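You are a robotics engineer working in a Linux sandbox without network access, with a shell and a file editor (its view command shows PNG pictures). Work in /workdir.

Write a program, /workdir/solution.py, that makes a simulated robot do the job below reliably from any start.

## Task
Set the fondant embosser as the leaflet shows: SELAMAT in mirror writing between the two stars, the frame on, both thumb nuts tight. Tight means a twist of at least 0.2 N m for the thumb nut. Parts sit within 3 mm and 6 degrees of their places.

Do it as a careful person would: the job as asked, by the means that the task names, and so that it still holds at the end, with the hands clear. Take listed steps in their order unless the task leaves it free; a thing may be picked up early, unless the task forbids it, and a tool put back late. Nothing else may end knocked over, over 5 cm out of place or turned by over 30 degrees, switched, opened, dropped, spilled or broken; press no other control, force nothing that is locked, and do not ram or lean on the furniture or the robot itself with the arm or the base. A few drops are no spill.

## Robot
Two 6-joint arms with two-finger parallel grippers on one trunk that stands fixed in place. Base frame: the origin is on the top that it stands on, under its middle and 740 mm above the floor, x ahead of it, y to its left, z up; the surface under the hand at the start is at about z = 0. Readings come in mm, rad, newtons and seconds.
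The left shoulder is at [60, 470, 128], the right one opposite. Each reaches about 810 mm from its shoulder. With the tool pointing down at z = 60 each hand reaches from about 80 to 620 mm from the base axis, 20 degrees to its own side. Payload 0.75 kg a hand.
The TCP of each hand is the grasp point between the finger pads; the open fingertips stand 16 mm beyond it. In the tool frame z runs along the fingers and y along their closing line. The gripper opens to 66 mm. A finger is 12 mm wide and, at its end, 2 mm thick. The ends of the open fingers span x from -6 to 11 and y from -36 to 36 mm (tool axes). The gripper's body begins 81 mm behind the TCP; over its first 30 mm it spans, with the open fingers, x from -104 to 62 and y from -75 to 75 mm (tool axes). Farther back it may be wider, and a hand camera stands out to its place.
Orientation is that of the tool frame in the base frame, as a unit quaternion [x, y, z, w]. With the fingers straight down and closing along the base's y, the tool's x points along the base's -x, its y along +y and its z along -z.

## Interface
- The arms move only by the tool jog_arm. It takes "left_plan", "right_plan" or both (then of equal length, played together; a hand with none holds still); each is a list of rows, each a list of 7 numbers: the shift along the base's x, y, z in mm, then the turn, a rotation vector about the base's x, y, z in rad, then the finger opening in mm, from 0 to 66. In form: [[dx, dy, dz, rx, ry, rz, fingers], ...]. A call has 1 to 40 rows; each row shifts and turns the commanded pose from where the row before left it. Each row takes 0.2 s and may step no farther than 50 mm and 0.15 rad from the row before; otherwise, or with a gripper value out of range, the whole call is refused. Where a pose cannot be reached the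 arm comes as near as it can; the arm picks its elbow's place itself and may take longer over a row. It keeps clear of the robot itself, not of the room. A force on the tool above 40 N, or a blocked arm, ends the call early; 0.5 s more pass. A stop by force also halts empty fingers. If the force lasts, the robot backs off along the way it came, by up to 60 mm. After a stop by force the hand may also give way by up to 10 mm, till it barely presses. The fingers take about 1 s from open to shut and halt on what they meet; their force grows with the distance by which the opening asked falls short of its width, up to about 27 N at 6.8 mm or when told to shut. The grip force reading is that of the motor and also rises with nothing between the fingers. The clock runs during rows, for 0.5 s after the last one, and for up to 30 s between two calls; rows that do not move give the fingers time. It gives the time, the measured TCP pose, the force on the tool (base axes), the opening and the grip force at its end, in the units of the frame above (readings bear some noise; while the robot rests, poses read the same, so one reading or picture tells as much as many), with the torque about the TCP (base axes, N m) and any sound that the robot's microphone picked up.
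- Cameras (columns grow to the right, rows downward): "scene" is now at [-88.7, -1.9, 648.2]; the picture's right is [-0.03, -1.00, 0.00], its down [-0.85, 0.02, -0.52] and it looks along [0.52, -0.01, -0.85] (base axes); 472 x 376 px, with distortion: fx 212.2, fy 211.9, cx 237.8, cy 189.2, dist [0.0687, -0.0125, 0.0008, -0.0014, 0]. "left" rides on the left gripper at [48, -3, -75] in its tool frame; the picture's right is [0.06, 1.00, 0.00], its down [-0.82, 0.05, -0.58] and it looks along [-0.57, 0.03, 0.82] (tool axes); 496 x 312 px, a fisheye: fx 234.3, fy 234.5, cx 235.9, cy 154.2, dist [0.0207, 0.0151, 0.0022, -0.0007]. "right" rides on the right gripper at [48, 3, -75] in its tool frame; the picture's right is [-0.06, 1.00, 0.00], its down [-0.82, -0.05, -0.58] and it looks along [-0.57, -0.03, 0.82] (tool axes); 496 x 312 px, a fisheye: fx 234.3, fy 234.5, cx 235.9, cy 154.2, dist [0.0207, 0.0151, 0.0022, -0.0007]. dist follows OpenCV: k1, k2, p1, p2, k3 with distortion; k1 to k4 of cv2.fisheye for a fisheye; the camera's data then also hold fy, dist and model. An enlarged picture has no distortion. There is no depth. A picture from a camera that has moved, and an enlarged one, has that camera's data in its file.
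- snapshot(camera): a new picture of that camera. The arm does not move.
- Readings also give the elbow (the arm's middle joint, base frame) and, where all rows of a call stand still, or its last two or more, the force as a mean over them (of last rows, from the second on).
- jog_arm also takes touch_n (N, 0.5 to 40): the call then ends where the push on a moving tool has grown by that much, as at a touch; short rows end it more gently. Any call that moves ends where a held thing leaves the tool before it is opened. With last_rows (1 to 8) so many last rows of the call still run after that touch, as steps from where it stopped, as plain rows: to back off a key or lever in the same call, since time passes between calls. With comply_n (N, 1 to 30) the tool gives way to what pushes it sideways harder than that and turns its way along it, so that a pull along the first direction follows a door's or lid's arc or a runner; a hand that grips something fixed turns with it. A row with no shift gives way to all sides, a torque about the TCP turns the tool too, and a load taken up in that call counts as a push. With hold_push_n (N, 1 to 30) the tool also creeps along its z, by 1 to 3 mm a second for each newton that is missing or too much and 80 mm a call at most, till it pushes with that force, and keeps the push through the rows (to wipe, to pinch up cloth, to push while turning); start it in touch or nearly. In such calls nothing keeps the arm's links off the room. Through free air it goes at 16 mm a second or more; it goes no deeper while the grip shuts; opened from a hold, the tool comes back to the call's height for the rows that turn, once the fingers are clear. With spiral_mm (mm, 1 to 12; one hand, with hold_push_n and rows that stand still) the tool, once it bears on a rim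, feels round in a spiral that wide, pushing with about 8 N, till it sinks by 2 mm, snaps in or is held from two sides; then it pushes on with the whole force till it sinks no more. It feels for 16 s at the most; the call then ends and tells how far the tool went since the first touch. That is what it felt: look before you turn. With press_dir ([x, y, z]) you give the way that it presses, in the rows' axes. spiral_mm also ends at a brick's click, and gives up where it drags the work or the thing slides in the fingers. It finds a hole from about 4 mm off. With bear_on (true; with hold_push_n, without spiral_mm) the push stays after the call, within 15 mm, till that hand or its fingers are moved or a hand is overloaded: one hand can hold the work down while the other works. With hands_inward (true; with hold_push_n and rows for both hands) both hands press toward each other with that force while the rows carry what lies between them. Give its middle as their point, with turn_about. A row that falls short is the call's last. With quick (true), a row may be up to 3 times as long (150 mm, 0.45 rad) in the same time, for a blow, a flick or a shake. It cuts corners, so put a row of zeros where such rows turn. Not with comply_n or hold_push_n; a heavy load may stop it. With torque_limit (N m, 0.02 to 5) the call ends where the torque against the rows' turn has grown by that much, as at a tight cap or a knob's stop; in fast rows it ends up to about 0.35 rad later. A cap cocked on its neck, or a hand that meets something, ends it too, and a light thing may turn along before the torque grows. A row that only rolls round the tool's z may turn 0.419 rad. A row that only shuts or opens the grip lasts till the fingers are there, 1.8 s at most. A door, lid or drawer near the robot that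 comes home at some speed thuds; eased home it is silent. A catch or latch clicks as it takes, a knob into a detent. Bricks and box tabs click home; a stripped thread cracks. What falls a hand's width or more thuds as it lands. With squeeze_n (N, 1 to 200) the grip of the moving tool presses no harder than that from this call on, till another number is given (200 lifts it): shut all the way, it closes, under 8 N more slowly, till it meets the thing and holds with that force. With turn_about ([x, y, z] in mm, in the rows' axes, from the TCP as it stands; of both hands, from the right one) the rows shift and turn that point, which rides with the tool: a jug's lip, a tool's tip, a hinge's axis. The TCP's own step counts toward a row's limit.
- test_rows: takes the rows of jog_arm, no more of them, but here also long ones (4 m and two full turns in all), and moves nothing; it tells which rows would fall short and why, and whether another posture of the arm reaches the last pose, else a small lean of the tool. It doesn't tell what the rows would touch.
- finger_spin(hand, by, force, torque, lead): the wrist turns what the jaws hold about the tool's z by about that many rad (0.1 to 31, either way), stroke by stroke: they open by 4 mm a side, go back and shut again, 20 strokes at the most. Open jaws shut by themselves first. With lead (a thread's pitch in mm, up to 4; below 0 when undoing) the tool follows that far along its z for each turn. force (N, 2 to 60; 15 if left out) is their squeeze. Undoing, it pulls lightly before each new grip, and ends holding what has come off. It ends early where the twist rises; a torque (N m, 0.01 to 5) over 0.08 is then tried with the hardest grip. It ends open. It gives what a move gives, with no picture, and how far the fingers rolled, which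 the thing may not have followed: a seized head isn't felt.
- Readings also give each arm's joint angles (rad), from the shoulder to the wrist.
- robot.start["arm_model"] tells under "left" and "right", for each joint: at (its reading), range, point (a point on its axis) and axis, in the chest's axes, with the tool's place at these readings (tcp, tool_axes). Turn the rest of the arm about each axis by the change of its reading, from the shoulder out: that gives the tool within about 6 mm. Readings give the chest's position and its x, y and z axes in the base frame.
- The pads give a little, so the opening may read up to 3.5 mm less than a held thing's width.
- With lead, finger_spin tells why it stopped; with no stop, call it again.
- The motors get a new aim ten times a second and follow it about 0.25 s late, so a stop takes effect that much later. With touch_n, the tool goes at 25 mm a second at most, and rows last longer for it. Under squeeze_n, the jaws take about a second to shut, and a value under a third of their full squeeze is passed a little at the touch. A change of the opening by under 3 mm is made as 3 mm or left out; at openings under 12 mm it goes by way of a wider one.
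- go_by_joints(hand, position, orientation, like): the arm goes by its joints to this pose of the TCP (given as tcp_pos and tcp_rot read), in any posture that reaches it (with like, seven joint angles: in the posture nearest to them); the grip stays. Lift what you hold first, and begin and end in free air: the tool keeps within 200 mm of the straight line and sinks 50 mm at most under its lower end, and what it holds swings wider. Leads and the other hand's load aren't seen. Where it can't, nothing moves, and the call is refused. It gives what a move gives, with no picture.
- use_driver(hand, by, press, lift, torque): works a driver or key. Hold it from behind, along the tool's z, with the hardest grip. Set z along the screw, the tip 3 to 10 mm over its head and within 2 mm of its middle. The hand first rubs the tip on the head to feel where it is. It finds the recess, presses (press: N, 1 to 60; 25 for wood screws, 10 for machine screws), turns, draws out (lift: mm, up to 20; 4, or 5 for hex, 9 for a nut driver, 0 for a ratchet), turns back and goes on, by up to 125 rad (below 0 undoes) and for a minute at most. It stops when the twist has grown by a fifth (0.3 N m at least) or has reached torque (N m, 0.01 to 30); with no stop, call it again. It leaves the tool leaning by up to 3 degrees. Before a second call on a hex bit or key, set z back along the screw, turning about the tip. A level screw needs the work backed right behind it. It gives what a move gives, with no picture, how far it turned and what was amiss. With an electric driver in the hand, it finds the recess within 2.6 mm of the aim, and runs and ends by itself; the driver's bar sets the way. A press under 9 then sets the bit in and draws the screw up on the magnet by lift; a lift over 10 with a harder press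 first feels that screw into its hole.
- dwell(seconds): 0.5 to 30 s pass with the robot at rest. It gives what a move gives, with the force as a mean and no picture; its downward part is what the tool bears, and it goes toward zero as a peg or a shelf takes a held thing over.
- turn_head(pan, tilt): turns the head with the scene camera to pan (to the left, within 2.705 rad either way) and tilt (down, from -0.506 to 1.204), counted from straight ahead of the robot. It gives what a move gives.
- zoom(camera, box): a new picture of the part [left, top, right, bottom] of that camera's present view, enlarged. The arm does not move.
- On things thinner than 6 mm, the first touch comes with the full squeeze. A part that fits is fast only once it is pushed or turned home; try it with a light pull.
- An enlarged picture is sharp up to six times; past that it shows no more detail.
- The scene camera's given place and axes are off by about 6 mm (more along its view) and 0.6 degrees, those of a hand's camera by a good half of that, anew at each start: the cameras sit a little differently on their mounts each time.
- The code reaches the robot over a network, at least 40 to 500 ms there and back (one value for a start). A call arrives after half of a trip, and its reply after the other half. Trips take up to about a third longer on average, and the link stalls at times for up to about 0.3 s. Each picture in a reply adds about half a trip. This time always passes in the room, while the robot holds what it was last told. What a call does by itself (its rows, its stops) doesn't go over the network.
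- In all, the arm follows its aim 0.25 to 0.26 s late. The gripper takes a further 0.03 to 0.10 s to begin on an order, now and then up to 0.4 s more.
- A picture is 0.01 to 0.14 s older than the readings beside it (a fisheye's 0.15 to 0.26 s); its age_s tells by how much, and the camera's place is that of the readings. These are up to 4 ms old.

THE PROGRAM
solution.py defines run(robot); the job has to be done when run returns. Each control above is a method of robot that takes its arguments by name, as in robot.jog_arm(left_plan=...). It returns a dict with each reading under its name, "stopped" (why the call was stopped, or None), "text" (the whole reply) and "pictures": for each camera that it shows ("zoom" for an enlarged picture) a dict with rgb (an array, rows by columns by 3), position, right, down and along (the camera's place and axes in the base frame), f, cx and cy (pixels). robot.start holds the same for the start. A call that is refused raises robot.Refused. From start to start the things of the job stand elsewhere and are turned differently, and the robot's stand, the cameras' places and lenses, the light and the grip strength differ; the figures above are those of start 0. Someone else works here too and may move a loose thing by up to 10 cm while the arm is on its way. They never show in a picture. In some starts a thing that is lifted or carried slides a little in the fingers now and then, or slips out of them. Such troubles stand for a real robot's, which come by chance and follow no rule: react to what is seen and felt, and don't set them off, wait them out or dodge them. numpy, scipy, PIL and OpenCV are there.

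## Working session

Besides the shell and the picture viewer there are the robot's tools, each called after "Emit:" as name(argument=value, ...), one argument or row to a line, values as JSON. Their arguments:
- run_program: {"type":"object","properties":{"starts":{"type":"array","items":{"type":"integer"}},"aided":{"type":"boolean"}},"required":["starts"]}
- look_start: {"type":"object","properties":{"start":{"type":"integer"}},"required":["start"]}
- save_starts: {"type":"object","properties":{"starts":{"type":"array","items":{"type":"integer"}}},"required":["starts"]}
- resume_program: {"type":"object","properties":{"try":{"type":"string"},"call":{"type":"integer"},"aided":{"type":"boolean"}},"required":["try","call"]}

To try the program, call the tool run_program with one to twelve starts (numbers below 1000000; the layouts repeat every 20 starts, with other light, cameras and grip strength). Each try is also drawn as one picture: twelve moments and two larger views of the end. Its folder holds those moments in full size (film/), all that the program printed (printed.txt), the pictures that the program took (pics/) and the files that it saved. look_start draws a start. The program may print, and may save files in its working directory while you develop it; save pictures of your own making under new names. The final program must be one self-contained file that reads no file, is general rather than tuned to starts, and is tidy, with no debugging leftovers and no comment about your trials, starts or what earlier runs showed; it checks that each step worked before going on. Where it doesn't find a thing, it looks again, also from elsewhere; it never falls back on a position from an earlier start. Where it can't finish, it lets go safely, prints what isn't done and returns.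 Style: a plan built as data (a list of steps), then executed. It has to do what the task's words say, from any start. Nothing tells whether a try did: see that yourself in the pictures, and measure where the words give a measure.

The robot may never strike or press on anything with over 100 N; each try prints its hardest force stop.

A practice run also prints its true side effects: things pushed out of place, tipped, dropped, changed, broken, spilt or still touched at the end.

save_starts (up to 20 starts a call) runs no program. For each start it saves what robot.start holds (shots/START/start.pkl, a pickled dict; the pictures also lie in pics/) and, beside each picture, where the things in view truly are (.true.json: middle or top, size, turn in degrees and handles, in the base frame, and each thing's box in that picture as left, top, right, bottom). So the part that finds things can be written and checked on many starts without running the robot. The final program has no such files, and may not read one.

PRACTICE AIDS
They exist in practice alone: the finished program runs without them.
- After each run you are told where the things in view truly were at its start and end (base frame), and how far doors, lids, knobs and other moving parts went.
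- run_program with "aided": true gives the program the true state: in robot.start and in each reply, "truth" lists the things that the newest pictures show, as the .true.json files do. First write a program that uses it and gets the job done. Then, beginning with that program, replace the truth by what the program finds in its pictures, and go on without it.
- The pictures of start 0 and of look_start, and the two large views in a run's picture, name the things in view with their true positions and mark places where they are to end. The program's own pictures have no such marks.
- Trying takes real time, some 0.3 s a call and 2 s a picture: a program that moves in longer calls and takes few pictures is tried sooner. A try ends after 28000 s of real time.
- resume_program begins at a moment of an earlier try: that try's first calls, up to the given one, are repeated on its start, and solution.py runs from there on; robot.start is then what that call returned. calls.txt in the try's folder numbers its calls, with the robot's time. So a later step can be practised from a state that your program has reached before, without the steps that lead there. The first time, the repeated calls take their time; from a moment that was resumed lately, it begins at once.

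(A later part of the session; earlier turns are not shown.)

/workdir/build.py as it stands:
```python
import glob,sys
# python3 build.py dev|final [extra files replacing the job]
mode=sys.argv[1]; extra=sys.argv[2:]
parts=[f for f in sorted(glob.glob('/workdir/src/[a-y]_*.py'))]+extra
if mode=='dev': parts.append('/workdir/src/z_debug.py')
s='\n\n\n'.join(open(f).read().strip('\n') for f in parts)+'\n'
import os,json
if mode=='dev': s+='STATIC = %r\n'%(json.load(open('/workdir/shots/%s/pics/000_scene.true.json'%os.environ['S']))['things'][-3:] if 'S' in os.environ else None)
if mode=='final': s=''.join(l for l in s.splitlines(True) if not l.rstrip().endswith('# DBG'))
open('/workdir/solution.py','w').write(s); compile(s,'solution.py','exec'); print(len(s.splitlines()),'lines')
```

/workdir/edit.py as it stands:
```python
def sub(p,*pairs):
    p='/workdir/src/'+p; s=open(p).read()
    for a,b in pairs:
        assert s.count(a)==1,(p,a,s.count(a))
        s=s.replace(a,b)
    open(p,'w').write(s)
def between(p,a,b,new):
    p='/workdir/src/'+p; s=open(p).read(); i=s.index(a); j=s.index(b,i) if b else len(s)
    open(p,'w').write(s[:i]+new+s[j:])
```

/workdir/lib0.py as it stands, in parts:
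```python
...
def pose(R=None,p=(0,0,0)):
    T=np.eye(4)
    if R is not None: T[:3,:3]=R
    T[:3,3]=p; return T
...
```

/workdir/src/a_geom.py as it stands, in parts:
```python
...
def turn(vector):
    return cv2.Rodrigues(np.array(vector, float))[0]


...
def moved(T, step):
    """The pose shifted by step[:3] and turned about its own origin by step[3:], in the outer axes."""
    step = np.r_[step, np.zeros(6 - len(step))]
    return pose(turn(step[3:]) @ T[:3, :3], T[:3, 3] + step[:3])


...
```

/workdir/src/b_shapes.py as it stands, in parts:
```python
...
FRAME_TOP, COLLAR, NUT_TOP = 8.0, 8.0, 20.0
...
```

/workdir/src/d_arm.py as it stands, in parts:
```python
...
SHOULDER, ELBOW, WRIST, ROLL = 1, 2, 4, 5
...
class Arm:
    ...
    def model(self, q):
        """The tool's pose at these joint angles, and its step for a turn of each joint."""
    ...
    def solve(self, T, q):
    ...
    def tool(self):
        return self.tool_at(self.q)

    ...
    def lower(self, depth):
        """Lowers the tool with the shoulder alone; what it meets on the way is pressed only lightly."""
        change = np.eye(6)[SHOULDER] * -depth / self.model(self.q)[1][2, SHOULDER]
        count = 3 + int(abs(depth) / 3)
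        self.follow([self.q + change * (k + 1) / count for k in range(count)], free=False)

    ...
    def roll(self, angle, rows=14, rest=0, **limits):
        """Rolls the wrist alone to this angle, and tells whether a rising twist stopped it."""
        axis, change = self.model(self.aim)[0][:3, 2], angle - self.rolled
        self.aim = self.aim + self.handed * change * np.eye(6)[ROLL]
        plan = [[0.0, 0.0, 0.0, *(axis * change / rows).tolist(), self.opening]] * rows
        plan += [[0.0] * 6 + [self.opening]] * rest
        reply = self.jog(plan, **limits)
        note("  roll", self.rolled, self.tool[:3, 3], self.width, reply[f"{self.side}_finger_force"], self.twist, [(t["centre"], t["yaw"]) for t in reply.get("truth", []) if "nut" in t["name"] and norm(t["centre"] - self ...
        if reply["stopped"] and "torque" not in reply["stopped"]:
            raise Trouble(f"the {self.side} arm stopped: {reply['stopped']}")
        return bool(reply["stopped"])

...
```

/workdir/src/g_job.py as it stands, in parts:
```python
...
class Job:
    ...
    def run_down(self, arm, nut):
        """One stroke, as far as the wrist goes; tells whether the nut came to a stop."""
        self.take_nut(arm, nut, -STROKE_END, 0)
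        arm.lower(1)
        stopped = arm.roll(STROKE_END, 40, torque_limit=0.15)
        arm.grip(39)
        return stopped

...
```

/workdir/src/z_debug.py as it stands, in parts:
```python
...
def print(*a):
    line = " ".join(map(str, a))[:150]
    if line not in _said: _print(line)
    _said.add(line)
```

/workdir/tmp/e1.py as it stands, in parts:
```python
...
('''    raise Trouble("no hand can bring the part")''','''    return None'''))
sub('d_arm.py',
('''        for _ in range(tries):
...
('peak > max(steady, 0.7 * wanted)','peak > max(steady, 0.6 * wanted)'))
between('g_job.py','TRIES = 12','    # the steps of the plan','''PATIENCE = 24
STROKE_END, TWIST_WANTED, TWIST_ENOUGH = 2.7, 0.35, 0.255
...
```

```bash
cd /workdir && cat > tmp/r1.py <<'E'
import pickle,sys,numpy as np
np.set_printoptions(precision=3,suppress=True,linewidth=200)
R=pickle.load(open(f'/workdir/runs/{sys.argv[1]}/rec.pkl','rb'))
side=sys.argv[2]
want=set()
for a in sys.argv[3:]:
    x,y=a.split('-'); want|=set(range(int(x),int(y)+1))
for r in R:
    if r[0]=='call' and r[1] in want and r[2]=='jog_arm':
        rep=r[4]; plan=np.array(r[3].get(side+'_plan'))
        print(r[1],len(plan),plan[:,:6].sum(0),plan[-1,6],'t',rep['time'],'q',np.array(rep[side+'_joint angles']),'pos',rep[side+'_tcp_pos'],'F',rep[side+'_contact_force'],'T',rep[side+'_wrist_torque'],'w',rep[side+'_gripper_width'])
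        t=rep['text'].split('time')[0].strip()
        if t: print('     ',t[:300])
E
python3 tmp/r1.py 044_start117 right 558-571 603-607 690-694
```

```text
558 5 [-0.346 -0.473 -3.416 -0.006  0.005 -0.   ] 0.0 t 1153.5 q [ 0.942  0.337  0.     1.672  0.031  1.154 -2.679] pos [303.6, -124.8, 64.5] F [-1.4, -4.8, 4.4] T [0.14, -0.1, 0.0] w 25.6
559 40 [ 0.     0.     0.    -0.137  0.135 -5.383] 0.0 t 1162.2 q [0.949 0.33  0.    1.689 0.012 1.131 2.712] pos [304.1, -125.1, 62.8] F [-2.9, -2.9, 2.3] T [0.05, -0.25, 0.02] w 25.6
560 3 [0. 0. 0. 0. 0. 0.] 39.0 t 1163.7 q [0.949 0.335 0.    1.689 0.012 1.134 2.719] pos [303.2, -126.2, 60.5] F [-1.5, -3.8, 0.5] T [0.09, -0.07, 0.0] w 38.5
561 1 [ 0.567  0.774  5.683  0.011 -0.008  0.   ] 39.0 t 1164.7 q [0.949 0.335 0.    1.688 0.012 1.138 2.719] pos [302.9, -126.3, 60.8] F [-0.5, -1.1, -0.3] T [-0.08, 0.02, 0.04] w 38.5
562 14 [ 0.     0.     0.     0.092 -0.191  5.396] 39.0 t 1168.3 q [ 0.946  0.333  0.     1.674  0.031  1.157 -2.684] pos [302.0, -124.5, 65.4] F [-2.2, -4.0, 0.2] T [-0.09, 0.06, -0.03] w 38.5
564 5 [ 1.869  0.018 -0.023 -0.    -0.009 -0.009] 39.0 t 1170.4 q [ 0.946  0.333  0.     1.674  0.03   1.148 -2.686] pos [303.4, -123.4, 65.5] F [0.5, 0.9, 1.3] T [-0.1, 0.07, -0.05] w 38.5
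565 5 [ 0.235 -0.177 -0.008 -0.001 -0.001 -0.   ] 39.0 t 1172.1 q [ 0.946  0.333  0.     1.674  0.023  1.147 -2.677] pos [304.7, -124.2, 65.4] F [-2.1, -1.3, -0.7] T [0.08, -0.02, -0.01] w 38.5
566 3 [0. 0. 0. 0. 0. 0.] 0.0 t 1173.8 q [ 0.946  0.333  0.     1.674  0.023  1.147 -2.677] pos [304.7, -124.1, 65.4] F [-1.6, -2.4, 0.7] T [0.06, -0.03, -0.02] w 25.1
567 5 [-0.456 -0.623 -4.619 -0.009  0.006 -0.   ] 0.0 t 1175.5 q [ 0.946  0.333  0.     1.674  0.023  1.147 -2.677] pos [304.7, -124.1, 65.4] F [-2.0, -3.3, 2.8] T [0.08, -0.08, -0.01] w 25.1
568 40 [ 0.     0.     0.    -0.073  0.141 -5.384] 0.0 t 1184.2 q [0.955 0.326 0.    1.689 0.003 1.126 2.716] pos [304.2, -124.0, 64.0] F [-2.4, -3.4, 2.9] T [0.13, -0.23, -0.01] w 25.1
569 3 [0. 0. 0. 0. 0. 0.] 39.0 t 1185.8 q [0.955 0.333 0.    1.689 0.003 1.131 2.721] pos [303.5, -125.2, 61.4] F [-3.3, -5.0, -1.5] T [0.14, -0.07, 0.01] w 39.1
570 1 [ 0.522  0.712  5.308  0.01  -0.007 -0.   ] 39.0 t 1186.7 q [0.953 0.333 0.    1.689 0.002 1.131 2.721] pos [304.0, -125.7, 61.4] F [-1.4, -2.7, -0.7] T [0.05, 0.04, 0.0] w 39.1
571 14 [ 0.     0.     0.     0.03  -0.194  5.396] 39.0 t 1190.3 q [ 0.942  0.332  0.     1.674  0.017  1.141 -2.67 ] pos [307.5, -124.1, 66.2] F [2.7, 1.5, -0.9] T [-0.1, 0.03, -0.2] w 39.4
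603 5 [ -1.495  -2.345 -17.649  -0.035   0.023   0.   ] 0.0 t 1235.9 q [ 1.009  0.319  0.     1.703  0.026  1.134 -2.704] pos [278.3, -114.0, 63.6] F [-1.2, -2.4, 5.0] T [-0.1, -0.04, 0.05] w 25.8
604 40 [ 0.     0.     0.    -0.11   0.154 -5.407] 0.0 t 1244.6 q [1.016 0.312 0.    1.719 0.012 1.11  2.705] pos [278.3, -114.3, 62.0] F [-3.8, -3.8, 1.8] T [0.14, -0.26, 0.05] w 25.8
605 3 [0. 0. 0. 0. 0. 0.] 39.0 t 1246.1 q [1.014 0.318 0.    1.717 0.014 1.114 2.712] pos [278.0, -114.6, 60.3] F [-2.2, -3.9, -0.3] T [0.02, -0.07, 0.02] w 38.9
606 1 [ 0.52   0.816  5.614  0.011 -0.007  0.   ] 39.0 t 1247.0 q [1.016 0.318 0.    1.717 0.01  1.114 2.714] pos [278.4, -114.9, 60.2] F [0.5, -1.4, -1.5] T [0.13, -0.02, -0.03] w 38.9
607 14 [ 0.     0.     0.     0.068 -0.212  5.395] 39.0 t 1250.6 q [ 1.     0.316  0.     1.702  0.023  1.126 -2.667] pos [283.4, -113.9, 66.0] F [5.4, 1.1, 3.2] T [-0.01, 0.17, -0.21] w 38.5
690 5 [ -1.428  -2.678 -18.598  -0.039   0.021   0.   ] 0.0 t 1394.2 q [ 1.086  0.335  0.     1.691  0.028  1.133 -2.676] pos [251.8, -95.3, 60.4] F [-1.3, -0.8, 3.7] T [0.0, 0.25, -0.04] w 25.6
691 40 [ 0.     0.     0.    -0.141  0.144 -5.382] 0.0 t 1404.1 q [1.089 0.328 0.    1.709 0.017 1.11  2.702] pos [251.6, -96.3, 58.5] F [-3.3, -5.1, 0.9] T [0.1, -0.24, 0.14] w 25.2
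692 3 [0. 0. 0. 0. 0. 0.] 39.0 t 1405.6 q [1.089 0.33  0.    1.707 0.014 1.11  2.714] pos [252.0, -96.1, 58.0] F [-2.3, -5.4, 0.3] T [0.08, -0.01, -0.02] w 39.1
693 1 [ 0.595  1.115  7.136  0.015 -0.008 -0.   ] 39.0 t 1406.5 q [1.091 0.33  0.    1.705 0.017 1.112 2.714] pos [251.5, -95.8, 58.1] F [-1.3, -3.0, -1.6] T [0.07, -0.03, 0.03] w 39.1
694 14 [ 0.     0.     0.     0.095 -0.223  5.395] 39.0 t 1410.2 q [ 1.075  0.326  0.     1.691  0.019  1.126 -2.684] pos [258.1, -96.5, 63.9] F [3.5, -1.0, 0.3] T [0.01, 0.0, -0.07] w 38.9
```

```bash
cd /workdir && cat > tmp/r2.py <<'E'
import pickle,sys,glob,numpy as np
np.set_printoptions(precision=1,suppress=True,linewidth=200)
for d in sorted(glob.glob('/workdir/runs/%s_*'%sys.argv[1])):
    R=pickle.load(open(d+'/rec.pkl','rb'))
    last=None; sag={}; out={'left':[], 'right':[]}
    for r in R:
        if r[0]=='move': sag[r[1]]=r[7]
        if r[0]=='call' and r[2]=='jog_arm':
            side='left' if 'left_plan' in r[3] else 'right'
            plan=np.array(r[3][side+'_plan']); rep=r[4]
            if len(plan)==14 and np.abs(plan[:,:3]).max()==0 and abs(plan[:,5].sum())>5:
                dq=(np.array(rep[side+'_joint angles'])-last[side+'_joint angles'])[[0,1,3,4,5]]*1000
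                out[side].append(np.r_[dq,np.subtract(rep[side+'_tcp_pos'],last[side+'_tcp_pos']),sag[side][:3],sag[side][3:6]*1000])
            last=rep
    for s in out:
        if out[s]: m=np.median(out[s],0); print(d[-8:],s[0],len(out[s]),'dq',m[:5],'dp',m[5:8],'off',m[8:11],m[11:])
E
python3 tmp/r2.py 044
```

```text
start112 l 7 dq [  3.  -3.  26.  -9. -28.] dp [-1.   2.  -5.2] off [ 1.4 -0.5 -7.2] [-15.7  12.7   0. ]
start112 r 7 dq [-1.  0. -7. -4. 15.] dp [ 0.5 -0.9  2. ] off [-0.1  0.5 -6.8] [14.3 12.9 -0.2]
start113 l 7 dq [  4.  -4.  19.  -7. -22.] dp [-0.3  1.2 -3.6] off [ 1.1  0.  -7.7] [-13.1  14.   -1.1]
start113 r 7 dq [  3.   2. -10.  -8.  12.] dp [0.9 0.5 1.6] off [ 0.7  1.4 -9.7] [17.  10.7 -0.3]
start114 l 7 dq [  4.  -2.  19. -10. -20.] dp [-0.6  1.4 -3.6] off [-0.2  0.7 -7.8] [-14.8  15.3   1.3]
start114 r 7 dq [-9.  0. -7. 14. 12.] dp [0.5 0.  1.7] off [ 0.1  0.8 -6.4] [15.3 13.4 -0.9]
start115 l 7 dq [  3.   0.  16.  -7. -21.] dp [-0.5  0.9 -4. ] off [-0.1  0.2 -7.5] [-12.2  15.2  -0.3]
start115 r 7 dq [ 3.  3. -9. -9. 10.] dp [0.9 0.2 1.7] off [-0.4  0.6 -7.3] [14.8  9.9  2.5]
start116 l 7 dq [  5.  -8.  27.  -9. -29.] dp [-1.7  1.5 -3.3] off [ 0.2 -0.3 -8.5] [-20.1  15.8   0.2]
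start116 r 7 dq [ 2.  1.  0. -7.  7.] dp [-0.4 -1.3 -0.4] off [ 0.   0.  -5.9] [14.7 10.2  0.6]
start117 l 7 dq [  5.  -5.  15.  -9. -18.] dp [-0.6  1.  -2.1] off [-0.7 -0.1 -5.9] [-13.7  14.5   1.5]
start117 r 7 dq [-11.  -1. -14.  17.  14.] dp [0.8 0.7 4.6] off [  0.2   0.4 -11.7] [17.9 16.3  1. ]
start118 l 7 dq [  4.  -7.  27.  -7. -30.] dp [-1.4  1.7 -4.5] off [ 0.1 -0.9 -8.4] [-18.5  13.5  -0.4]
start118 r 7 dq [  1.   5.  -6. -12.  12.] dp [ 0.7 -1.3  0.5] off [ 0.1  0.7 -9.9] [17.4 10.5  1. ]
start119 l 7 dq [  5.  -7.  23. -11. -28.] dp [-1.2  1.  -3.3] off [  0.6  -1.1 -10.1] [-19.1  14.9  -1.2]
start119 r 7 dq [  3.   5.  -9. -12.  11.] dp [0.5 0.  0.2] off [-0.7  0.6 -6. ] [15.7  9.5  2.2]
start120 l 7 dq [  3.  -6.  22.  -7. -28.] dp [-0.8  0.8 -3.7] off [-0.4 -0.1 -6.3] [-15.6  12.8   2.6]
start120 r 7 dq [  0.   1.  -7. -10.  10.] dp [ 1.2 -0.8  1.5] off [-0.1  0.2 -8.4] [15.2  9.8  0.6]
start121 l 7 dq [  2.   0.  17.  -5. -21.] dp [-0.8  1.  -4.8] off [-0.3  0.6 -7. ] [-14.4  11.4  -0.5]
start121 r 7 dq [ -5.   0. -14.   5.  19.] dp [ 0.9 -0.2  3.5] off [ 1.1  1.2 -8.7] [19.3 13.8 -1.1]
start122 l 7 dq [  7.  -2.  10. -14. -10.] dp [-0.7  0.6 -1.7] off [ 2.1 -0.1 -6.1] [-7.9 18.3  2.6]
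start122 r 7 dq [ -7.   0. -19.  12.  27.] dp [1.2 0.7 5.2] off [  1.1   1.1 -10.8] [20.8 14.   0.9]
start123 l 7 dq [  3.  -3.  15. -10. -19.] dp [-0.2  0.8 -3. ] off [-0.2 -0.5 -5.9] [-14.9  13.9   1.1]
start123 r 7 dq [  0.   4.  -9. -10.  12.] dp [ 2.1 -0.6  1.4] off [ 0.3  0.9 -6.8] [16.1  9.5  2.6]
```

```bash
cd /workdir && cp -r src src_bak_044 && python3 - <<'E'
from edit import *
sub('d_arm.py',("""        \"\"\"Rolls the wrist alone to this angle, and tells whether a rising twist stopped it.\"\"\"
        axis, change = self.model(self.aim)[0][:3, 2], angle - self.rolled
        self.aim = self.aim + self.handed * change * np.eye(6)[ROLL]
""","""        \"\"\"Rolls the wrist to this angle, and tells whether a rising twist stopped it.
        The commanded pose turns about its axis without the offset, so that the other joints stand still.\"\"\"
        T, change = self.model(self.aim)[0], angle - self.rolled
        axis = T[:3, :3] @ turn(-self.sag[3:6]) @ Z
        self.aim = self.solve(moved(T, (0, 0, 0, *axis * change)), self.aim + self.handed * change * np.eye(6)[ROLL])
"""))
sub('g_job.py',("""        \"\"\"One stroke, as far as the wrist goes; tells whether the nut came to a stop.\"\"\"
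""","""        \"\"\"One stroke, as far as the wrist goes; tells whether the nut came to a stop.
        The open fingers wind back above the nut, where they catch on neither it nor the tiles.\"\"\"
        arm.lower(arm.tool[2, 3] - nut.pose[2, 3] - NUT_TOP - 21)
"""))
E
python3 build.py dev && python3 smoke.py; cat smoke.py; cat tmp/common.py | head -40
```

```text
1920 lines
calls 0 pictures 0 cpu 0
smoke ok jog_arm
import runpy,pickle,os,ast,builtins,symtable
src=open('/workdir/solution.py').read()
os.chdir('/tmp')
g=runpy.run_path('/workdir/solution.py')
def walk(t):
    for s in t.get_symbols():
        if t.get_name()!='top' and s.is_global() and s.is_referenced() and s.get_name() not in g and not hasattr(builtins,s.get_name()): print('UNDEFINED',s.get_name(),t.get_name())
    for c in t.get_children(): walk(c)
walk(symtable.symtable(src,'s','exec'))
class Stop(BaseException): pass
class R:
    start=pickle.load(open('/workdir/shots/0/start.pkl','rb'))
    class Refused(Exception): pass
    def __getattr__(s,n): raise Stop(n)
try: g['run'](R())
except Stop as e: print('smoke ok',e)
import sys; sys.path.insert(0,'/workdir')
from dev import *
import dev
def note(*a): print(*[np.round(x, 2) if isinstance(x, float) else np.r_[x[:3], np.degrees(x[3:])] if isinstance(x, np.ndarray) and x.shape == (6,) else x for x in a])
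dev.note=note; dev.record=lambda *a:None
RUNS=['029_start2','030_start2']+['031_start%d'%s for s in (23,25,26,27,30,37)]
def pano(run):
    d=pickle.load(open(f'/workdir/runs/{run}/pano.pkl','rb')); p=d['pano']
    k=1300/p['f']; p={**p,'rgb':cv2.resize(p['rgb'],None,fx=k,fy=k),'f':1300,'cx':(p['cx']+.5)*k-.5,'cy':(p['cy']+.5)*k-.5}
    return View(p,camera_pose(p)),d
def kind_of(n): return {'star tile':'*','clamp frame':'frame','thumb nut':'nut'}.get(n,n[7].upper() if n.startswith('letter') else None)
def compare(w,truth,bedtruth):
    off=w.bed[:2,3]-bedtruth['centre'][:2]; out=[]
    for t in truth:
        k=kind_of(t['name'])
        if not k: continue
        mid=lambda x: apply(x.pose,np.mean(x.shape.bounds,0))-np.r_[off,0]
        x=min(w.things,key=lambda x:norm(mid(x)-t['centre']))
        e=mid(x)-t['centre']; dy=np.degrees(wrap(yaw_of(x.pose)-np.radians(t['yaw']+90)))
        if k in('S','*','frame'): dy=(dy+90)%180-90
        if k=='nut' or t['tilt']>60: dy=0
        dt=np.degrees(tilt_of(x.pose))-t['tilt']
        bad=x.kind!=k or norm(e)>4 or abs(dy)>4 or abs(dt)>5
        if bad: out.append(f"{k}->{x.kind} e={e} dyaw={dy:.0f} tilt={t['tilt']}{dt:+.0f}")
    print('  COMPARE',len(w.things),'things;',out)
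FEET=[np.array([60,470,128.]),np.array([60,-470,128.])]
```

Emit:
run_program(
  starts=[117,124,125,126,127,128,129,130,131,136,137,142],
  aided=true,
)

```text
start 117: the program ran to its end; ended at 1435 s after 701 calls; force stops 0; side effects: none; picture: runs/045_start117/film.png
truly, at the start (base frame, mm): star tile middle [177.0, 102.0, 26.0], turned 175.0 degrees; letter t tile middle [219.0, -22.0, 26.0], turned 82.0 degrees; letter a tile middle [301.0, 231.0, 26.0], turned 94.0 degrees; letter m tile middle [330.0, -176.0, 26.0], turned 179.0 degrees; letter a tile middle [234.0, 126.0, 26.0], turned -20.0 degrees; letter l tile middle [201.0, -161.0, 26.0], turned 38.0 degrees; letter e tile middle [506.0, 298.0, 10.0], turned 135.0 degrees; letter s tile middle [399.0, 374.0, 26.0], turned 55.0 degrees; star tile middle [442.0, -357.0, 26.0], turned 81.0 degrees; clamp frame middle [425.0, 15.0, 28.0], turned -90.0 degrees; thumb nut middle [429.0, -176.0, 24.0], turned -136.0 degrees; thumb nut middle [425.0, -241.0, 24.0], turned 60.0 degrees; embosser bed middle [305.0, 15.0, 34.0], turned -90.0 degrees; embosser work board middle [325.0, 15.0, 12.0], turned -90.0 degrees; fondant embosser leaflet middle [602.0, 54.0, 133.0], turned -94.0 degrees
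truly, at the end (base frame, mm): star tile middle [304.0, 113.0, 38.0], turned 90.0 degrees; letter t tile middle [304.0, 89.0, 38.0], turned -90.0 degrees; letter a tile middle [305.0, 15.0, 38.0], turned -90.0 degrees; letter m tile middle [305.0, 39.0, 38.0], turned -90.0 degrees; letter a tile middle [305.0, 64.0, 38.0], turned -90.0 degrees; letter l tile middle [305.0, -10.0, 38.0], turned -89.0 degrees; letter e tile middle [304.0, -34.0, 38.0], turned -90.0 degrees; letter s tile middle [305.0, -58.0, 38.0], turned 90.0 degrees; star tile middle [305.0, -83.0, 38.0], turned 90.0 degrees; clamp frame middle [305.0, 15.0, 35.0], turned -90.0 degrees; thumb nut middle [304.0, 153.0, 49.0], turned -64.0 degrees; thumb nut middle [305.0, -123.0, 49.0], turned -138.0 degrees
seat the L in pocket 6: the part is not where it was
The embosser is set.
calls 701 pictures 190 cpu 105

start 124: the program ran to its end; ended at 1476 s after 765 calls; force stops 0; side effects: none; picture: runs/045_start124/film.png
truly, at the start (base frame, mm): star tile middle [228.0, 318.0, 26.0], turned 54.0 degrees; letter t tile middle [204.0, -140.0, 26.0], turned -124.0 degrees; letter a tile middle [387.0, 159.0, 26.0], turned 45.0 degrees; letter m tile middle [369.0, -236.0, 26.0], turned 73.0 degrees; letter a tile middle [197.0, 139.0, 26.0], turned -63.0 degrees; letter l tile middle [218.0, 37.0, 26.0], turned 28.0 degrees; letter e tile middle [308.0, 200.0, 26.0], turned 114.0 degrees; letter s tile middle [416.0, 272.0, 26.0], turned 164.0 degrees; star tile middle [403.0, -394.0, 26.0], turned 30.0 degrees; clamp frame middle [425.0, -35.0, 28.0], turned -90.0 degrees; thumb nut middle [420.0, -237.0, 24.0], turned 162.0 degrees; thumb nut middle [425.0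, -310.0, 24.0], turned 180.0 degrees; embosser bed middle [305.0, -35.0, 34.0], turned -90.0 degrees; embosser work board middle [325.0, -35.0, 12.0], turned -90.0 degrees; fondant embosser leaflet middle [620.0, -87.0, 133.0], turned -89.0 degrees
truly, at the end (base frame, mm): star tile middle [305.0, 63.0, 38.0], turned 90.0 degrees; letter t tile middle [305.0, 39.0, 38.0], turned -90.0 degrees; letter a tile middle [305.0, -34.0, 38.0], turned -91.0 degrees; letter m tile middle [305.0, -10.0, 38.0], turned -90.0 degrees; letter a tile middle [305.0, 14.0, 38.0], turned -90.0 degrees; letter l tile middle [305.0, -59.0, 38.0], turned -90.0 degrees; letter e tile middle [305.0, -83.0, 38.0], turned -90.0 degrees; letter s tile middle [304.0, -109.0, 38.0], turned 90.0 degrees; star tile middle [304.0, -133.0, 38.0], turned 90.0 degrees; clamp frame middle [305.0, -35.0, 35.0], turned -90.0 degrees; thumb nut middle [305.0, 103.0, 49.0], turned 140.0 degrees; thumb nut middle [305.0, -173.0, 49.0], turned -124.0 degrees
seat the L in pocket 6: the part is not where it was
The embosser is set.
calls 765 pictures 197 cpu 107

start 125: the program ran to its end; ended at 1322 s after 686 calls; force stops 0; side effects: none; picture: runs/045_start125/film.png
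truly, at the start (base frame, mm): star tile middle [242.0, 301.0, 26.0], turned 173.0 degrees; letter t tile middle [186.0, -279.0, 26.0], turned -146.0 degrees; letter a tile middle [371.0, 36.0, 26.0], turned -173.0 degrees; letter m tile middle [315.0, -249.0, 26.0], turned 8.0 degrees; letter a tile middle [158.0, 130.0, 19.0], turned 77.0 degrees; letter l tile middle [212.0, -383.0, 26.0], turned 150.0 degrees; letter e tile middle [289.0, 265.0, 26.0], turned 93.0 degrees; letter s tile middle [322.0, 217.0, 26.0], turned 56.0 degrees; star tile middle [288.0, -390.0, 26.0], turned -28.0 degrees; clamp frame middle [425.0, -35.0, 28.0], turned -90.0 degrees; thumb nut middle [425.0, -245.0, 24.0], turned 180.0 degrees; thumb nut middle [425.0, -310.0, 24.0], turned 180.0 degrees; embosser bed middle [305.0, -35.0, 34.0], turned -90.0 degrees; embosser work board middle [325.0, -35.0, 12.0], turned -90.0 degrees; fondant embosser leaflet middle [612.0, -69.0, 133.0], turned -95.0 degrees
truly, at the end (base frame, mm): star tile middle [304.0, 64.0, 38.0], turned 90.0 degrees; letter t tile middle [304.0, 39.0, 38.0], turned -90.0 degrees; letter a tile middle [304.0, 15.0, 38.0], turned -90.0 degrees; letter m tile middle [304.0, -10.0, 38.0], turned -90.0 degrees; letter a tile middle [304.0, -34.0, 38.0], turned -90.0 degrees; letter l tile middle [305.0, -59.0, 38.0], turned -90.0 degrees; letter e tile middle [304.0, -83.0, 38.0], turned -90.0 degrees; letter s tile middle [305.0, -108.0, 38.0], turned 90.0 degrees; star tile middle [305.0, -133.0, 38.0], turned -90.0 degrees; clamp frame middle [304.0, -34.0, 35.0], turned -90.0 degrees; thumb nut middle [304.0, 103.0, 49.0], turned -93.0 degrees; thumb nut middle [305.0, -173.0, 49.0], turned 145.0 degrees
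seat the T in pocket 2: the part is not where it was
The embosser is set.
calls 686 pictures 201 cpu 146

start 126: the program ran to its end; ended at 1586 s after 768 calls; force stops 0; side effects: none; picture: runs/045_start126/film.png
truly, at the start (base frame, mm): star tile middle [230.0, 154.0, 26.0], turned 67.0 degrees; letter t tile middle [143.0, -322.0, 10.0], turned -145.0 degrees; letter a tile middle [372.0, 154.0, 26.0], turned 105.0 degrees; letter m tile middle [368.0, -247.0, 26.0], turned -173.0 degrees; letter a tile middle [145.0, 161.0, 10.0], turned 52.0 degrees; letter l tile middle [228.0, -359.0, 26.0], turned -70.0 degrees; letter e tile middle [460.0, 203.0, 26.0], turned -29.0 degrees; letter s tile middle [333.0, 302.0, 26.0], turned -75.0 degrees; star tile middle [316.0, -333.0, 26.0], turned -138.0 degrees; clamp frame middle [425.0, -35.0, 28.0], turned -90.0 degrees; thumb nut middle [425.0, -245.0, 24.0], turned 180.0 degrees; thumb nut middle [425.0, -310.0, 24.0], turned 180.0 degrees; embosser bed middle [305.0, -35.0, 34.0], turned -90.0 degrees; embosser work board middle [325.0, -35.0, 12.0], turned -90.0 degrees; fondant embosser leaflet middle [628.0, -102.0, 133.0], turned -86.0 degrees
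truly, at the end (base frame, mm): star tile middle [305.0, 63.0, 38.0], turned 90.0 degrees; letter t tile middle [305.0, 38.0, 38.0], turned -90.0 degrees; letter a tile middle [305.0, 14.0, 38.0], turned -90.0 degrees; letter m tile middle [305.0, -11.0, 38.0], turned -90.0 degrees; letter a tile middle [305.0, -35.0, 38.0], turned -90.0 degrees; letter l tile middle [305.0, -60.0, 38.0], turned -90.0 degrees; letter e tile middle [305.0, -85.0, 38.0], turned -90.0 degrees; letter s tile middle [305.0, -109.0, 38.0], turned -90.0 degrees; star tile middle [305.0, -133.0, 38.0], turned -90.0 degrees; clamp frame middle [305.0, -35.0, 35.0], turned -90.0 degrees; thumb nut middle [305.0, 103.0, 49.0], turned 157.0 degrees; thumb nut middle [305.0, -173.0, 49.0], turned -16.0 degrees; embosser bed middle [305.0, -35.0, 34.0], turned -90.0 degrees
The embosser is set.
calls 768 pictures 190 cpu 128

start 127: the program ran to its end; ended at 1496 s after 769 calls; force stops 0; side effects: none; picture: runs/045_start127/film.png
truly, at the start (base frame, mm): star tile middle [145.0, 148.0, 10.0], turned 156.0 degrees; letter t tile middle [157.0, -271.0, 19.0], turned 81.0 degrees; letter a tile middle [388.0, 153.0, 26.0], turned -28.0 degrees; letter m tile middle [316.0, -240.0, 26.0], turned 81.0 degrees; letter a tile middle [201.0, -61.0, 26.0], turned -125.0 degrees; letter l tile middle [141.0, 28.0, 10.0], turned -39.0 degrees; letter e tile middle [289.0, 271.0, 26.0], turned -170.0 degrees; letter s tile middle [451.0, 257.0, 26.0], turned 154.0 degrees; star tile middle [301.0, -340.0, 26.0], turned 90.0 degrees; clamp frame middle [425.0, -35.0, 28.0], turned -90.0 degrees; thumb nut middle [425.0, -245.0, 24.0], turned 180.0 degrees; thumb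 nut middle [431.0, -317.0, 24.0], turned 104.0 degrees; embosser bed middle [305.0, -35.0, 34.0], turned -90.0 degrees; embosser work board middle [325.0, -35.0, 12.0], turned -90.0 degrees; fondant embosser leaflet middle [596.0, 8.0, 133.0], turned -90.0 degrees
truly, at the end (base frame, mm): star tile middle [305.0, 63.0, 38.0], turned 90.0 degrees; letter t tile middle [305.0, 38.0, 38.0], turned -90.0 degrees; letter a tile middle [305.0, -35.0, 38.0], turned -90.0 degrees; letter m tile middle [304.0, -11.0, 38.0], turned -91.0 degrees; letter a tile middle [305.0, 14.0, 38.0], turned -90.0 degrees; letter l tile middle [304.0, -59.0, 38.0], turned -90.0 degrees; letter e tile middle [304.0, -84.0, 38.0], turned -90.0 degrees; letter s tile middle [304.0, -109.0, 38.0], turned 90.0 degrees; star tile middle [304.0, -134.0, 38.0], turned 90.0 degrees; clamp frame middle [304.0, -36.0, 35.0], turned -90.0 degrees; thumb nut middle [305.0, 103.0, 49.0], turned -34.0 degrees; thumb nut middle [304.0, -173.0, 49.0], turned -68.0 degrees
The embosser is set.
calls 769 pictures 196 cpu 111

start 128: the program ran to its end; ended at 1392 s after 716 calls; force stops 0; side effects: none; picture: runs/045_start128/film.png
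truly, at the start (base frame, mm): star tile middle [225.0, 286.0, 26.0], turned -124.0 degrees; letter t tile middle [161.0, -298.0, 19.0], turned 90.0 degrees; letter a tile middle [345.0, 175.0, 26.0], turned -87.0 degrees; letter m tile middle [372.0, -252.0, 26.0], turned 82.0 degrees; letter a tile middle [182.0, 141.0, 26.0], turned 179.0 degrees; letter l tile middle [236.0, -38.0, 26.0], turned -175.0 degrees; letter e tile middle [466.0, 226.0, 26.0], turned -91.0 degrees; letter s tile middle [324.0, 232.0, 26.0], turned -97.0 degrees; star tile middle [377.0, -402.0, 26.0], turned 15.0 degrees; clamp frame middle [425.0, -35.0, 28.0], turned -90.0 degrees; thumb nut middle [425.0, -245.0, 24.0], turned 180.0 degrees; thumb nut middle [425.0, -310.0, 24.0], turned 180.0 degrees; embosser bed middle [305.0, -35.0, 34.0], turned -90.0 degrees; embosser work board middle [325.0, -35.0, 12.0], turned -90.0 degrees; fondant embosser leaflet middle [622.0, -103.0, 133.0], turned -94.0 degrees
truly, at the end (base frame, mm): star tile middle [304.0, 63.0, 38.0], turned -90.0 degrees; letter t tile middle [304.0, 39.0, 38.0], turned -90.0 degrees; letter a tile middle [304.0, 15.0, 38.0], turned -90.0 degrees; letter m tile middle [305.0, -10.0, 38.0], turned -90.0 degrees; letter a tile middle [305.0, -35.0, 38.0], turned -90.0 degrees; letter l tile middle [305.0, -59.0, 38.0], turned -89.0 degrees; letter e tile middle [305.0, -83.0, 38.0], turned -90.0 degrees; letter s tile middle [305.0, -109.0, 38.0], turned -90.0 degrees; star tile middle [305.0, -133.0, 38.0], turned 90.0 degrees; clamp frame middle [305.0, -34.0, 35.0], turned -90.0 degrees; thumb nut middle [305.0, 103.0, 49.0], turned -22.0 degrees; thumb nut middle [305.0, -173.0, 49.0], turned 99.0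 degrees
The embosser is set.
calls 716 pictures 177 cpu 80

start 129: the program ran to its end; ended at 1392 s after 731 calls; force stops 0; side effects: none; picture: runs/045_start129/film.png
truly, at the start (base frame, mm): star tile middle [270.0, 320.0, 26.0], turned -146.0 degrees; letter t tile middle [203.0, -134.0, 26.0], turned -167.0 degrees; letter a tile middle [370.0, 51.0, 26.0], turned 174.0 degrees; letter m tile middle [347.0, -228.0, 26.0], turned -93.0 degrees; letter a tile middle [202.0, 21.0, 26.0], turned 119.0 degrees; letter l tile middle [217.0, -213.0, 26.0], turned 47.0 degrees; letter e tile middle [394.0, 317.0, 26.0], turned -97.0 degrees; letter s tile middle [452.0, 259.0, 26.0], turned -157.0 degrees; star tile middle [381.0, -373.0, 26.0], turned 168.0 degrees; clamp frame middle [425.0, -35.0, 28.0], turned -90.0 degrees; thumb nut middle [407.0, -252.0, 24.0], turned 123.0 degrees; thumb nut middle [423.0, -320.0, 24.0], turned 59.0 degrees; embosser bed middle [305.0, -35.0, 34.0], turned -90.0 degrees; embosser work board middle [325.0, -35.0, 12.0], turned -90.0 degrees; fondant embosser leaflet middle [620.0, 1.0, 133.0], turned -94.0 degrees
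truly, at the end (base frame, mm): star tile middle [305.0, 63.0, 38.0], turned -90.0 degrees; letter t tile middle [305.0, 38.0, 38.0], turned -90.0 degrees; letter a tile middle [305.0, -35.0, 38.0], turned -91.0 degrees; letter m tile middle [305.0, -10.0, 38.0], turned -90.0 degrees; letter a tile middle [305.0, 14.0, 38.0], turned -90.0 degrees; letter l tile middle [305.0, -59.0, 38.0], turned -90.0 degrees; letter e tile middle [305.0, -84.0, 38.0], turned -90.0 degrees; letter s tile middle [305.0, -108.0, 38.0], turned -90.0 degrees; star tile middle [305.0, -133.0, 38.0], turned -90.0 degrees; clamp frame middle [305.0, -35.0, 35.0], turned -90.0 degrees; thumb nut middle [305.0, 103.0, 49.0], turned -67.0 degrees; thumb nut middle [305.0, -173.0, 49.0], turned 7.0 degrees; embosser bed middle [305.0, -35.0, 34.0], turned -90.0 degrees
The embosser is set.
calls 731 pictures 179 cpu 67

start 130: the program ran to its end; ended at 1368 s after 740 calls; force stops 0; side effects: none; picture: runs/045_start130/film.png
truly, at the start (base frame, mm): star tile middle [214.0, 88.0, 26.0], turned 114.0 degrees; letter t tile middle [159.0, -325.0, 10.0], turned 17.0 degrees; letter a tile middle [376.0, 164.0, 26.0], turned -109.0 degrees; letter m tile middle [345.0, -245.0, 26.0], turned -93.0 degrees; letter a tile middle [185.0, 284.0, 26.0], turned -68.0 degrees; letter l tile middle [205.0, -177.0, 26.0], turned 158.0 degrees; letter e tile middle [416.0, 238.0, 26.0], turned 131.0 degrees; letter s tile middle [352.0, 205.0, 26.0], turned 104.0 degrees; star tile middle [327.0, -407.0, 26.0], turned -157.0 degrees; clamp frame middle [425.0, -35.0, 28.0], turned -90.0 degrees; thumb nut middle [425.0, -245.0, 24.0], turned 180.0 degrees; thumb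 nut middle [440.0, -296.0, 24.0], turned 134.0 degrees; embosser bed middle [305.0, -35.0, 34.0], turned -90.0 degrees; embosser work board middle [325.0, -35.0, 12.0], turned -90.0 degrees; fondant embosser leaflet middle [613.0, -152.0, 133.0], turned -83.0 degrees
truly, at the end (base frame, mm): star tile middle [303.0, 63.0, 38.0], turned 90.0 degrees; letter t tile middle [303.0, 38.0, 38.0], turned -90.0 degrees; letter a tile middle [304.0, 14.0, 38.0], turned -90.0 degrees; letter m tile middle [304.0, -11.0, 38.0], turned -90.0 degrees; letter a tile middle [304.0, -34.0, 38.0], turned -90.0 degrees; letter l tile middle [304.0, -60.0, 38.0], turned -89.0 degrees; letter e tile middle [303.0, -83.0, 38.0], turned -90.0 degrees; letter s tile middle [303.0, -109.0, 38.0], turned 90.0 degrees; star tile middle [304.0, -133.0, 38.0], turned -90.0 degrees; clamp frame middle [304.0, -36.0, 35.0], turned -90.0 degrees; thumb nut middle [304.0, 103.0, 49.0], turned 171.0 degrees; thumb nut middle [304.0, -173.0, 49.0], turned 97.0 degrees; fondant embosser leaflet middle [613.0, -152.0, 133.0], turned -83.0 degrees
The embosser is set.
calls 740 pictures 162 cpu 101

start 131: the program ran to its end; ended at 1266 s after 691 calls; force stops 0; side effects: none; picture: runs/045_start131/film.png
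truly, at the start (base frame, mm): star tile middle [248.0, 255.0, 26.0], turned -102.0 degrees; letter t tile middle [216.0, -19.0, 26.0], turned 52.0 degrees; letter a tile middle [396.0, 163.0, 26.0], turned -164.0 degrees; letter m tile middle [283.0, -228.0, 26.0], turned -50.0 degrees; letter a tile middle [235.0, 162.0, 26.0], turned 80.0 degrees; letter l tile middle [180.0, -110.0, 26.0], turned -31.0 degrees; letter e tile middle [468.0, 209.0, 26.0], turned -152.0 degrees; letter s tile middle [347.0, 270.0, 26.0], turned -34.0 degrees; star tile middle [430.0, -384.0, 26.0], turned -11.0 degrees; clamp frame middle [425.0, -35.0, 28.0], turned -90.0 degrees; thumb nut middle [433.0, -225.0, 24.0], turned -159.0 degrees; thumb nut middle [425.0, -310.0, 24.0], turned 180.0 degrees; embosser bed middle [305.0, -35.0, 34.0], turned -90.0 degrees; embosser work board middle [325.0, -35.0, 12.0], turned -90.0 degrees; fondant embosser leaflet middle [637.0, -105.0, 133.0], turned -85.0 degrees
truly, at the end (base frame, mm): star tile middle [305.0, 63.0, 38.0], turned -90.0 degrees; letter t tile middle [304.0, 39.0, 38.0], turned -90.0 degrees; letter a tile middle [304.0, -35.0, 38.0], turned -90.0 degrees; letter m tile middle [305.0, -11.0, 38.0], turned -90.0 degrees; letter a tile middle [304.0, 14.0, 38.0], turned -90.0 degrees; letter l tile middle [305.0, -60.0, 38.0], turned -90.0 degrees; letter e tile middle [304.0, -84.0, 38.0], turned -90.0 degrees; letter s tile middle [304.0, -108.0, 38.0], turned -90.0 degrees; star tile middle [305.0, -133.0, 38.0], turned 90.0 degrees; clamp frame middle [304.0, -36.0, 35.0], turned -90.0 degrees; thumb nut middle [305.0, 103.0, 49.0], turned 174.0 degrees; thumb nut middle [304.0, -173.0, 49.0], turned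 -110.0 degrees; embosser bed middle [305.0, -35.0, 34.0], turned -90.0 degrees
The embosser is set.
calls 691 pictures 175 cpu 62

start 136: the program ran to its end; ended at 1428 s after 771 calls; force stops 0; side effects: none; picture: runs/045_start136/film.png
truly, at the start (base frame, mm): star tile middle [179.0, 129.0, 26.0], turned -62.0 degrees; letter t tile middle [210.0, -155.0, 26.0], turned -21.0 degrees; letter a tile middle [462.0, 115.0, 26.0], turned -96.0 degrees; letter m tile middle [345.0, -295.0, 26.0], turned -93.0 degrees; letter a tile middle [202.0, -211.0, 26.0], turned 86.0 degrees; letter l tile middle [193.0, -343.0, 26.0], turned 139.0 degrees; letter e tile middle [457.0, 202.0, 26.0], turned 123.0 degrees; letter s tile middle [349.0, 152.0, 26.0], turned -87.0 degrees; star tile middle [304.0, -458.0, 26.0], turned -72.0 degrees; clamp frame middle [425.0, -85.0, 28.0], turned -90.0 degrees; thumb nut middle [425.0, -295.0, 24.0], turned 180.0 degrees; thumb nut middle [425.0, -360.0, 24.0], turned 180.0 degrees; embosser bed middle [305.0, -85.0, 34.0], turned -90.0 degrees; embosser work board middle [325.0, -85.0, 12.0], turned -90.0 degrees; fondant embosser leaflet middle [596.0, -69.0, 133.0], turned -91.0 degrees
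truly, at the end (base frame, mm): star tile middle [305.0, 13.0, 38.0], turned -90.0 degrees; letter t tile middle [304.0, -12.0, 38.0], turned -90.0 degrees; letter a tile middle [304.0, -85.0, 38.0], turned -89.0 degrees; letter m tile middle [304.0, -61.0, 38.0], turned -90.0 degrees; letter a tile middle [305.0, -36.0, 38.0], turned -90.0 degrees; letter l tile middle [305.0, -109.0, 38.0], turned -90.0 degrees; letter e tile middle [304.0, -134.0, 38.0], turned -90.0 degrees; letter s tile middle [304.0, -159.0, 38.0], turned -90.0 degrees; star tile middle [305.0, -183.0, 38.0], turned -90.0 degrees; clamp frame middle [304.0, -84.0, 35.0], turned -90.0 degrees; thumb nut middle [305.0, 53.0, 49.0], turned 156.0 degrees; thumb nut middle [305.0, -223.0, 49.0], turned 15.0 degrees; embosser bed middle [305.0, -85.0, 34.0], turned -90.0 degrees; embosser work board middle [325.0, -85.0, 12.0], turned -90.0 degrees
The embosser is set.
calls 771 pictures 189 cpu 109

start 137: the program ran to its end; ended at 1320 s after 677 calls; force stops 0; side effects: none; picture: runs/045_start137/film.png
truly, at the start (base frame, mm): star tile middle [177.0, 102.0, 26.0], turned 175.0 degrees; letter t tile middle [219.0, -22.0, 26.0], turned 82.0 degrees; letter a tile middle [301.0, 231.0, 26.0], turned 94.0 degrees; letter m tile middle [330.0, -176.0, 26.0], turned 179.0 degrees; letter a tile middle [234.0, 126.0, 26.0], turned -20.0 degrees; letter l tile middle [201.0, -161.0, 26.0], turned 38.0 degrees; letter e tile middle [506.0, 298.0, 10.0], turned 135.0 degrees; letter s tile middle [399.0, 374.0, 26.0], turned 55.0 degrees; star tile middle [442.0, -357.0, 26.0], turned 81.0 degrees; clamp frame middle [425.0, 15.0, 28.0], turned -90.0 degrees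; thumb nut middle [429.0, -176.0, 24.0], turned -136.0 degrees; thumb nut middle [425.0, -241.0, 24.0], turned 60.0 degrees; embosser bed middle [305.0, 15.0, 34.0], turned -90.0 degrees; embosser work board middle [325.0, 15.0, 12.0], turned -90.0 degrees; fondant embosser leaflet middle [602.0, 54.0, 133.0], turned -94.0 degrees
truly, at the end (base frame, mm): star tile middle [304.0, 113.0, 38.0], turned 90.0 degrees; letter t tile middle [305.0, 88.0, 38.0], turned -89.0 degrees; letter a tile middle [305.0, 15.0, 38.0], turned -90.0 degrees; letter m tile middle [305.0, 39.0, 38.0], turned -90.0 degrees; letter a tile middle [305.0, 64.0, 38.0], turned -90.0 degrees; letter l tile middle [305.0, -10.0, 38.0], turned -90.0 degrees; letter e tile middle [305.0, -34.0, 38.0], turned -90.0 degrees; letter s tile middle [305.0, -58.0, 38.0], turned 90.0 degrees; star tile middle [304.0, -83.0, 38.0], turned 90.0 degrees; clamp frame middle [305.0, 16.0, 35.0], turned -90.0 degrees; thumb nut middle [305.0, 153.0, 49.0], turned -76.0 degrees; thumb nut middle [305.0, -123.0, 49.0], turned -133.0 degrees
The embosser is set.
calls 677 pictures 171 cpu 104

start 142: the program ran to its end; ended at 1442 s after 674 calls; force stops 0; side effects: none; picture: runs/045_start142/film.png
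truly, at the start (base frame, mm): star tile middle [207.0, 235.0, 26.0], turned -110.0 degrees; letter t tile middle [203.0, -130.0, 26.0], turned -67.0 degrees; letter a tile middle [345.0, 225.0, 26.0], turned -87.0 degrees; letter m tile middle [345.0, -195.0, 26.0], turned -93.0 degrees; letter a tile middle [177.0, 8.0, 26.0], turned -79.0 degrees; letter l tile middle [213.0, -279.0, 26.0], turned 128.0 degrees; letter e tile middle [401.0, 367.0, 26.0], turned 108.0 degrees; letter s tile middle [281.0, 374.0, 26.0], turned -116.0 degrees; star tile middle [449.0, -349.0, 26.0], turned 142.0 degrees; clamp frame middle [425.0, 15.0, 28.0], turned -90.0 degrees; thumb nut middle [425.0, -195.0, 24.0], turned 180.0 degrees; thumb nut middle [428.0, -240.0, 24.0], turned 3.0 degrees; embosser bed middle [305.0, 15.0, 34.0], turned -90.0 degrees; embosser work board middle [325.0, 15.0, 12.0], turned -90.0 degrees; fondant embosser leaflet middle [605.0, 60.0, 133.0], turned -87.0 degrees
truly, at the end (base frame, mm): star tile middle [305.0, 113.0, 38.0], turned -90.0 degrees; letter t tile middle [305.0, 89.0, 38.0], turned -90.0 degrees; letter a tile middle [305.0, 16.0, 38.0], turned -90.0 degrees; letter m tile middle [306.0, 39.0, 38.0], turned -90.0 degrees; letter a tile middle [305.0, 64.0, 38.0], turned -90.0 degrees; letter l tile middle [305.0, -10.0, 38.0], turned -90.0 degrees; letter e tile middle [305.0, -33.0, 38.0], turned -90.0 degrees; letter s tile middle [305.0, -58.0, 38.0], turned -90.0 degrees; star tile middle [305.0, -83.0, 38.0], turned 90.0 degrees; clamp frame middle [305.0, 16.0, 35.0], turned -90.0 degrees; thumb nut middle [305.0, 153.0, 49.0], turned 174.0 degrees; thumb nut middle [305.0, -123.0, 49.0], turned 157.0 degrees
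The embosser is set.
calls 674 pictures 183 cpu 86
```

```bash
cd /workdir && python3 tmp/r2.py 045 && for d in runs/045_*; do echo $d $(grep -c "roll 2.7" $d/notes.txt) $(grep -B4 "NUT END" $d/notes.txt | grep roll | sed 's/.*\] \([0-9.]* [0-9.]* [-0-9.]*\) \[.*/\1;/' ) $(grep -c TROUBLE $d/notes.txt); done
```

```text
start117 l 7 dq [0. 0. 0. 0. 1.] dp [-0.1  0.   0. ] off [ 0.7 -0.4 -7.2] [-10.3  12.2   0.7]
start117 r 7 dq [ 0.  0.  0. -2. -3.] dp [0.4 0.2 0. ] off [  0.2   1.7 -10.1] [19.  15.5  0.6]
start124 l 7 dq [0. 0. 0. 3. 0.] dp [-0.3 -0.6  0.3] off [ 0.4 -0.2 -7.4] [-12.3  14.7  -3.3]
start124 r 7 dq [  7.   3.   0. -18.   0.] dp [-0.1  0.  -1.3] off [ 0.5  0.2 -8.9] [17.8 10.5  0.7]
start125 l 7 dq [0. 0. 0. 0. 2.] dp [-0.4  0.3 -0.1] off [ 0.2  0.8 -6. ] [-11.4  12.7  -1.7]
start125 r 7 dq [-2.  0.  0.  0.  4.] dp [-0.3 -0.5  0. ] off [ 0.7  1.4 -7.7] [20.8  9.8  2.1]
start126 l 7 dq [ 0.  0.  0. -1.  0.] dp [-0.1  0.1  0. ] off [ 0.5 -1.1 -9.9] [-17.   13.2  -0.2]
start126 r 7 dq [  9.   0.   0. -18.  -4.] dp [ 0.1  0.9 -0.3] off [ 0.8 -0.2 -7.7] [14.5 10.7  3. ]
start127 l 7 dq [ 0.  0.  0.  0. -5.] dp [ 0.4 -1.1  0.2] off [ 0.7 -1.8 -8.4] [-17.1   9.3   1.6]
start127 r 7 dq [  7.   3.   0. -14.  -2.] dp [-0.5  0.2 -1.3] off [ 1.2  2.  -8.2] [18.4  7.5  2.1]
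start128 l 7 dq [0. 0. 0. 1. 3.] dp [-0.4  0.2 -0.1] off [ 0.5 -0.8 -5.8] [-13.9  14.1   0.1]
start128 r 7 dq [ 11.   7.  -2. -21.   0.] dp [-0.2  0.5 -2.9] off [ 0.3  0.6 -7.5] [14.7 12.3 -1.3]
start129 l 7 dq [ 0.  0.  0. -1.  0.] dp [0.3 0.5 0. ] off [ 1.1 -0.4 -7.4] [-13.5  16.1  -0.2]
start129 r 7 dq [ 12.   5.  -2. -23.   0.] dp [-0.2  0.7 -0.9] off [  1.5   1.9 -10. ] [17.5  9.4  1.2]
start130 l 7 dq [ 0.  0.  3. -2. -3.] dp [-0.2  0.4 -1. ] off [ 0.3 -0.2 -8.2] [-14.3  14.3  -0.1]
start130 r 7 dq [ 10.   6.  -2. -19.   0.] dp [-0.1  0.3 -1.4] off [-0.9  0.6 -6. ] [14.3 11.1 -1. ]
start131 l 7 dq [ 0.  0.  0.  1. -5.] dp [ 0.2 -0.3 -0.4] off [-0.4  0.2 -6.8] [-11.6  14.7  -0.3]
start131 r 7 dq [  8.   3.  -3. -17.   3.] dp [-0.1  0.2 -0.4] off [-0.1  0.4 -6.3] [16.  10.   0.2]
start136 l 7 dq [0. 0. 2. 0. 1.] dp [-0.3  0.5 -0.7] off [ 1.3 -0.8 -9. ] [-18.   14.2  -0.6]
start136 r 7 dq [ 10.   7.  -1. -22.   0.] dp [ 0.6  0.3 -1.6] off [ 0.8  0.1 -7. ] [13.2 13.3  0.8]
start137 l 7 dq [ 0.  0.  0.  0. -2.] dp [ 0.1 -0.2 -0.1] off [ 1.6 -1.2 -7.1] [-14.4  11.5   1.2]
start137 r 7 dq [  9.   2.  -1. -21.   0.] dp [-0.2  0.5 -0.6] off [-0.7  0.2 -8.2] [17.4  8.4  1.3]
start142 l 7 dq [0. 0. 0. 0. 0.] dp [ 0.  -0.1  0. ] off [-0.6 -1.1 -7. ] [-6.5 17.3 -0.4]
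start142 r 7 dq [  7.   0.  -1. -15.  -1.] dp [-0.2  1.1  0.3] off [  1.7   1.2 -12.2] [19.6 14.4 -1. ]
runs/045_start117 0 25.3 33.0 0.39; 25.3 33.1 0.4; 1
runs/045_start124 0 25.9 26.1 0.25; 25.9 26.2 0.23; 1
runs/045_start125 0 25.4 33.0 0.35; 25.1 32.8 0.36; 1
runs/045_start126 0 25.5 32.3 0.26; 25.2 33.3 0.38; 0
runs/045_start127 0 25.3 32.9 0.37; 25.6 32.7 0.36; 0
runs/045_start128 0 25.5 33.1 0.38; 25.5 33.0 0.36; 0
runs/045_start129 0 25.6 32.9 0.36; 25.3 32.9 0.34; 0
runs/045_start130 0 25.9 32.6 0.2; 25.5 33.1 0.35; 0
runs/045_start131 0 25.5 33.5 0.41; 25.2 32.8 0.43; 0
runs/045_start136 0 25.8 27.0 0.19; 25.3 27.2 0.36; 0
runs/045_start137 0 25.5 32.5 0.35; 25.5 33.3 0.38; 0
runs/045_start142 0 25.6 30.0 0.36; 25.6 29.8 0.42; 0
```

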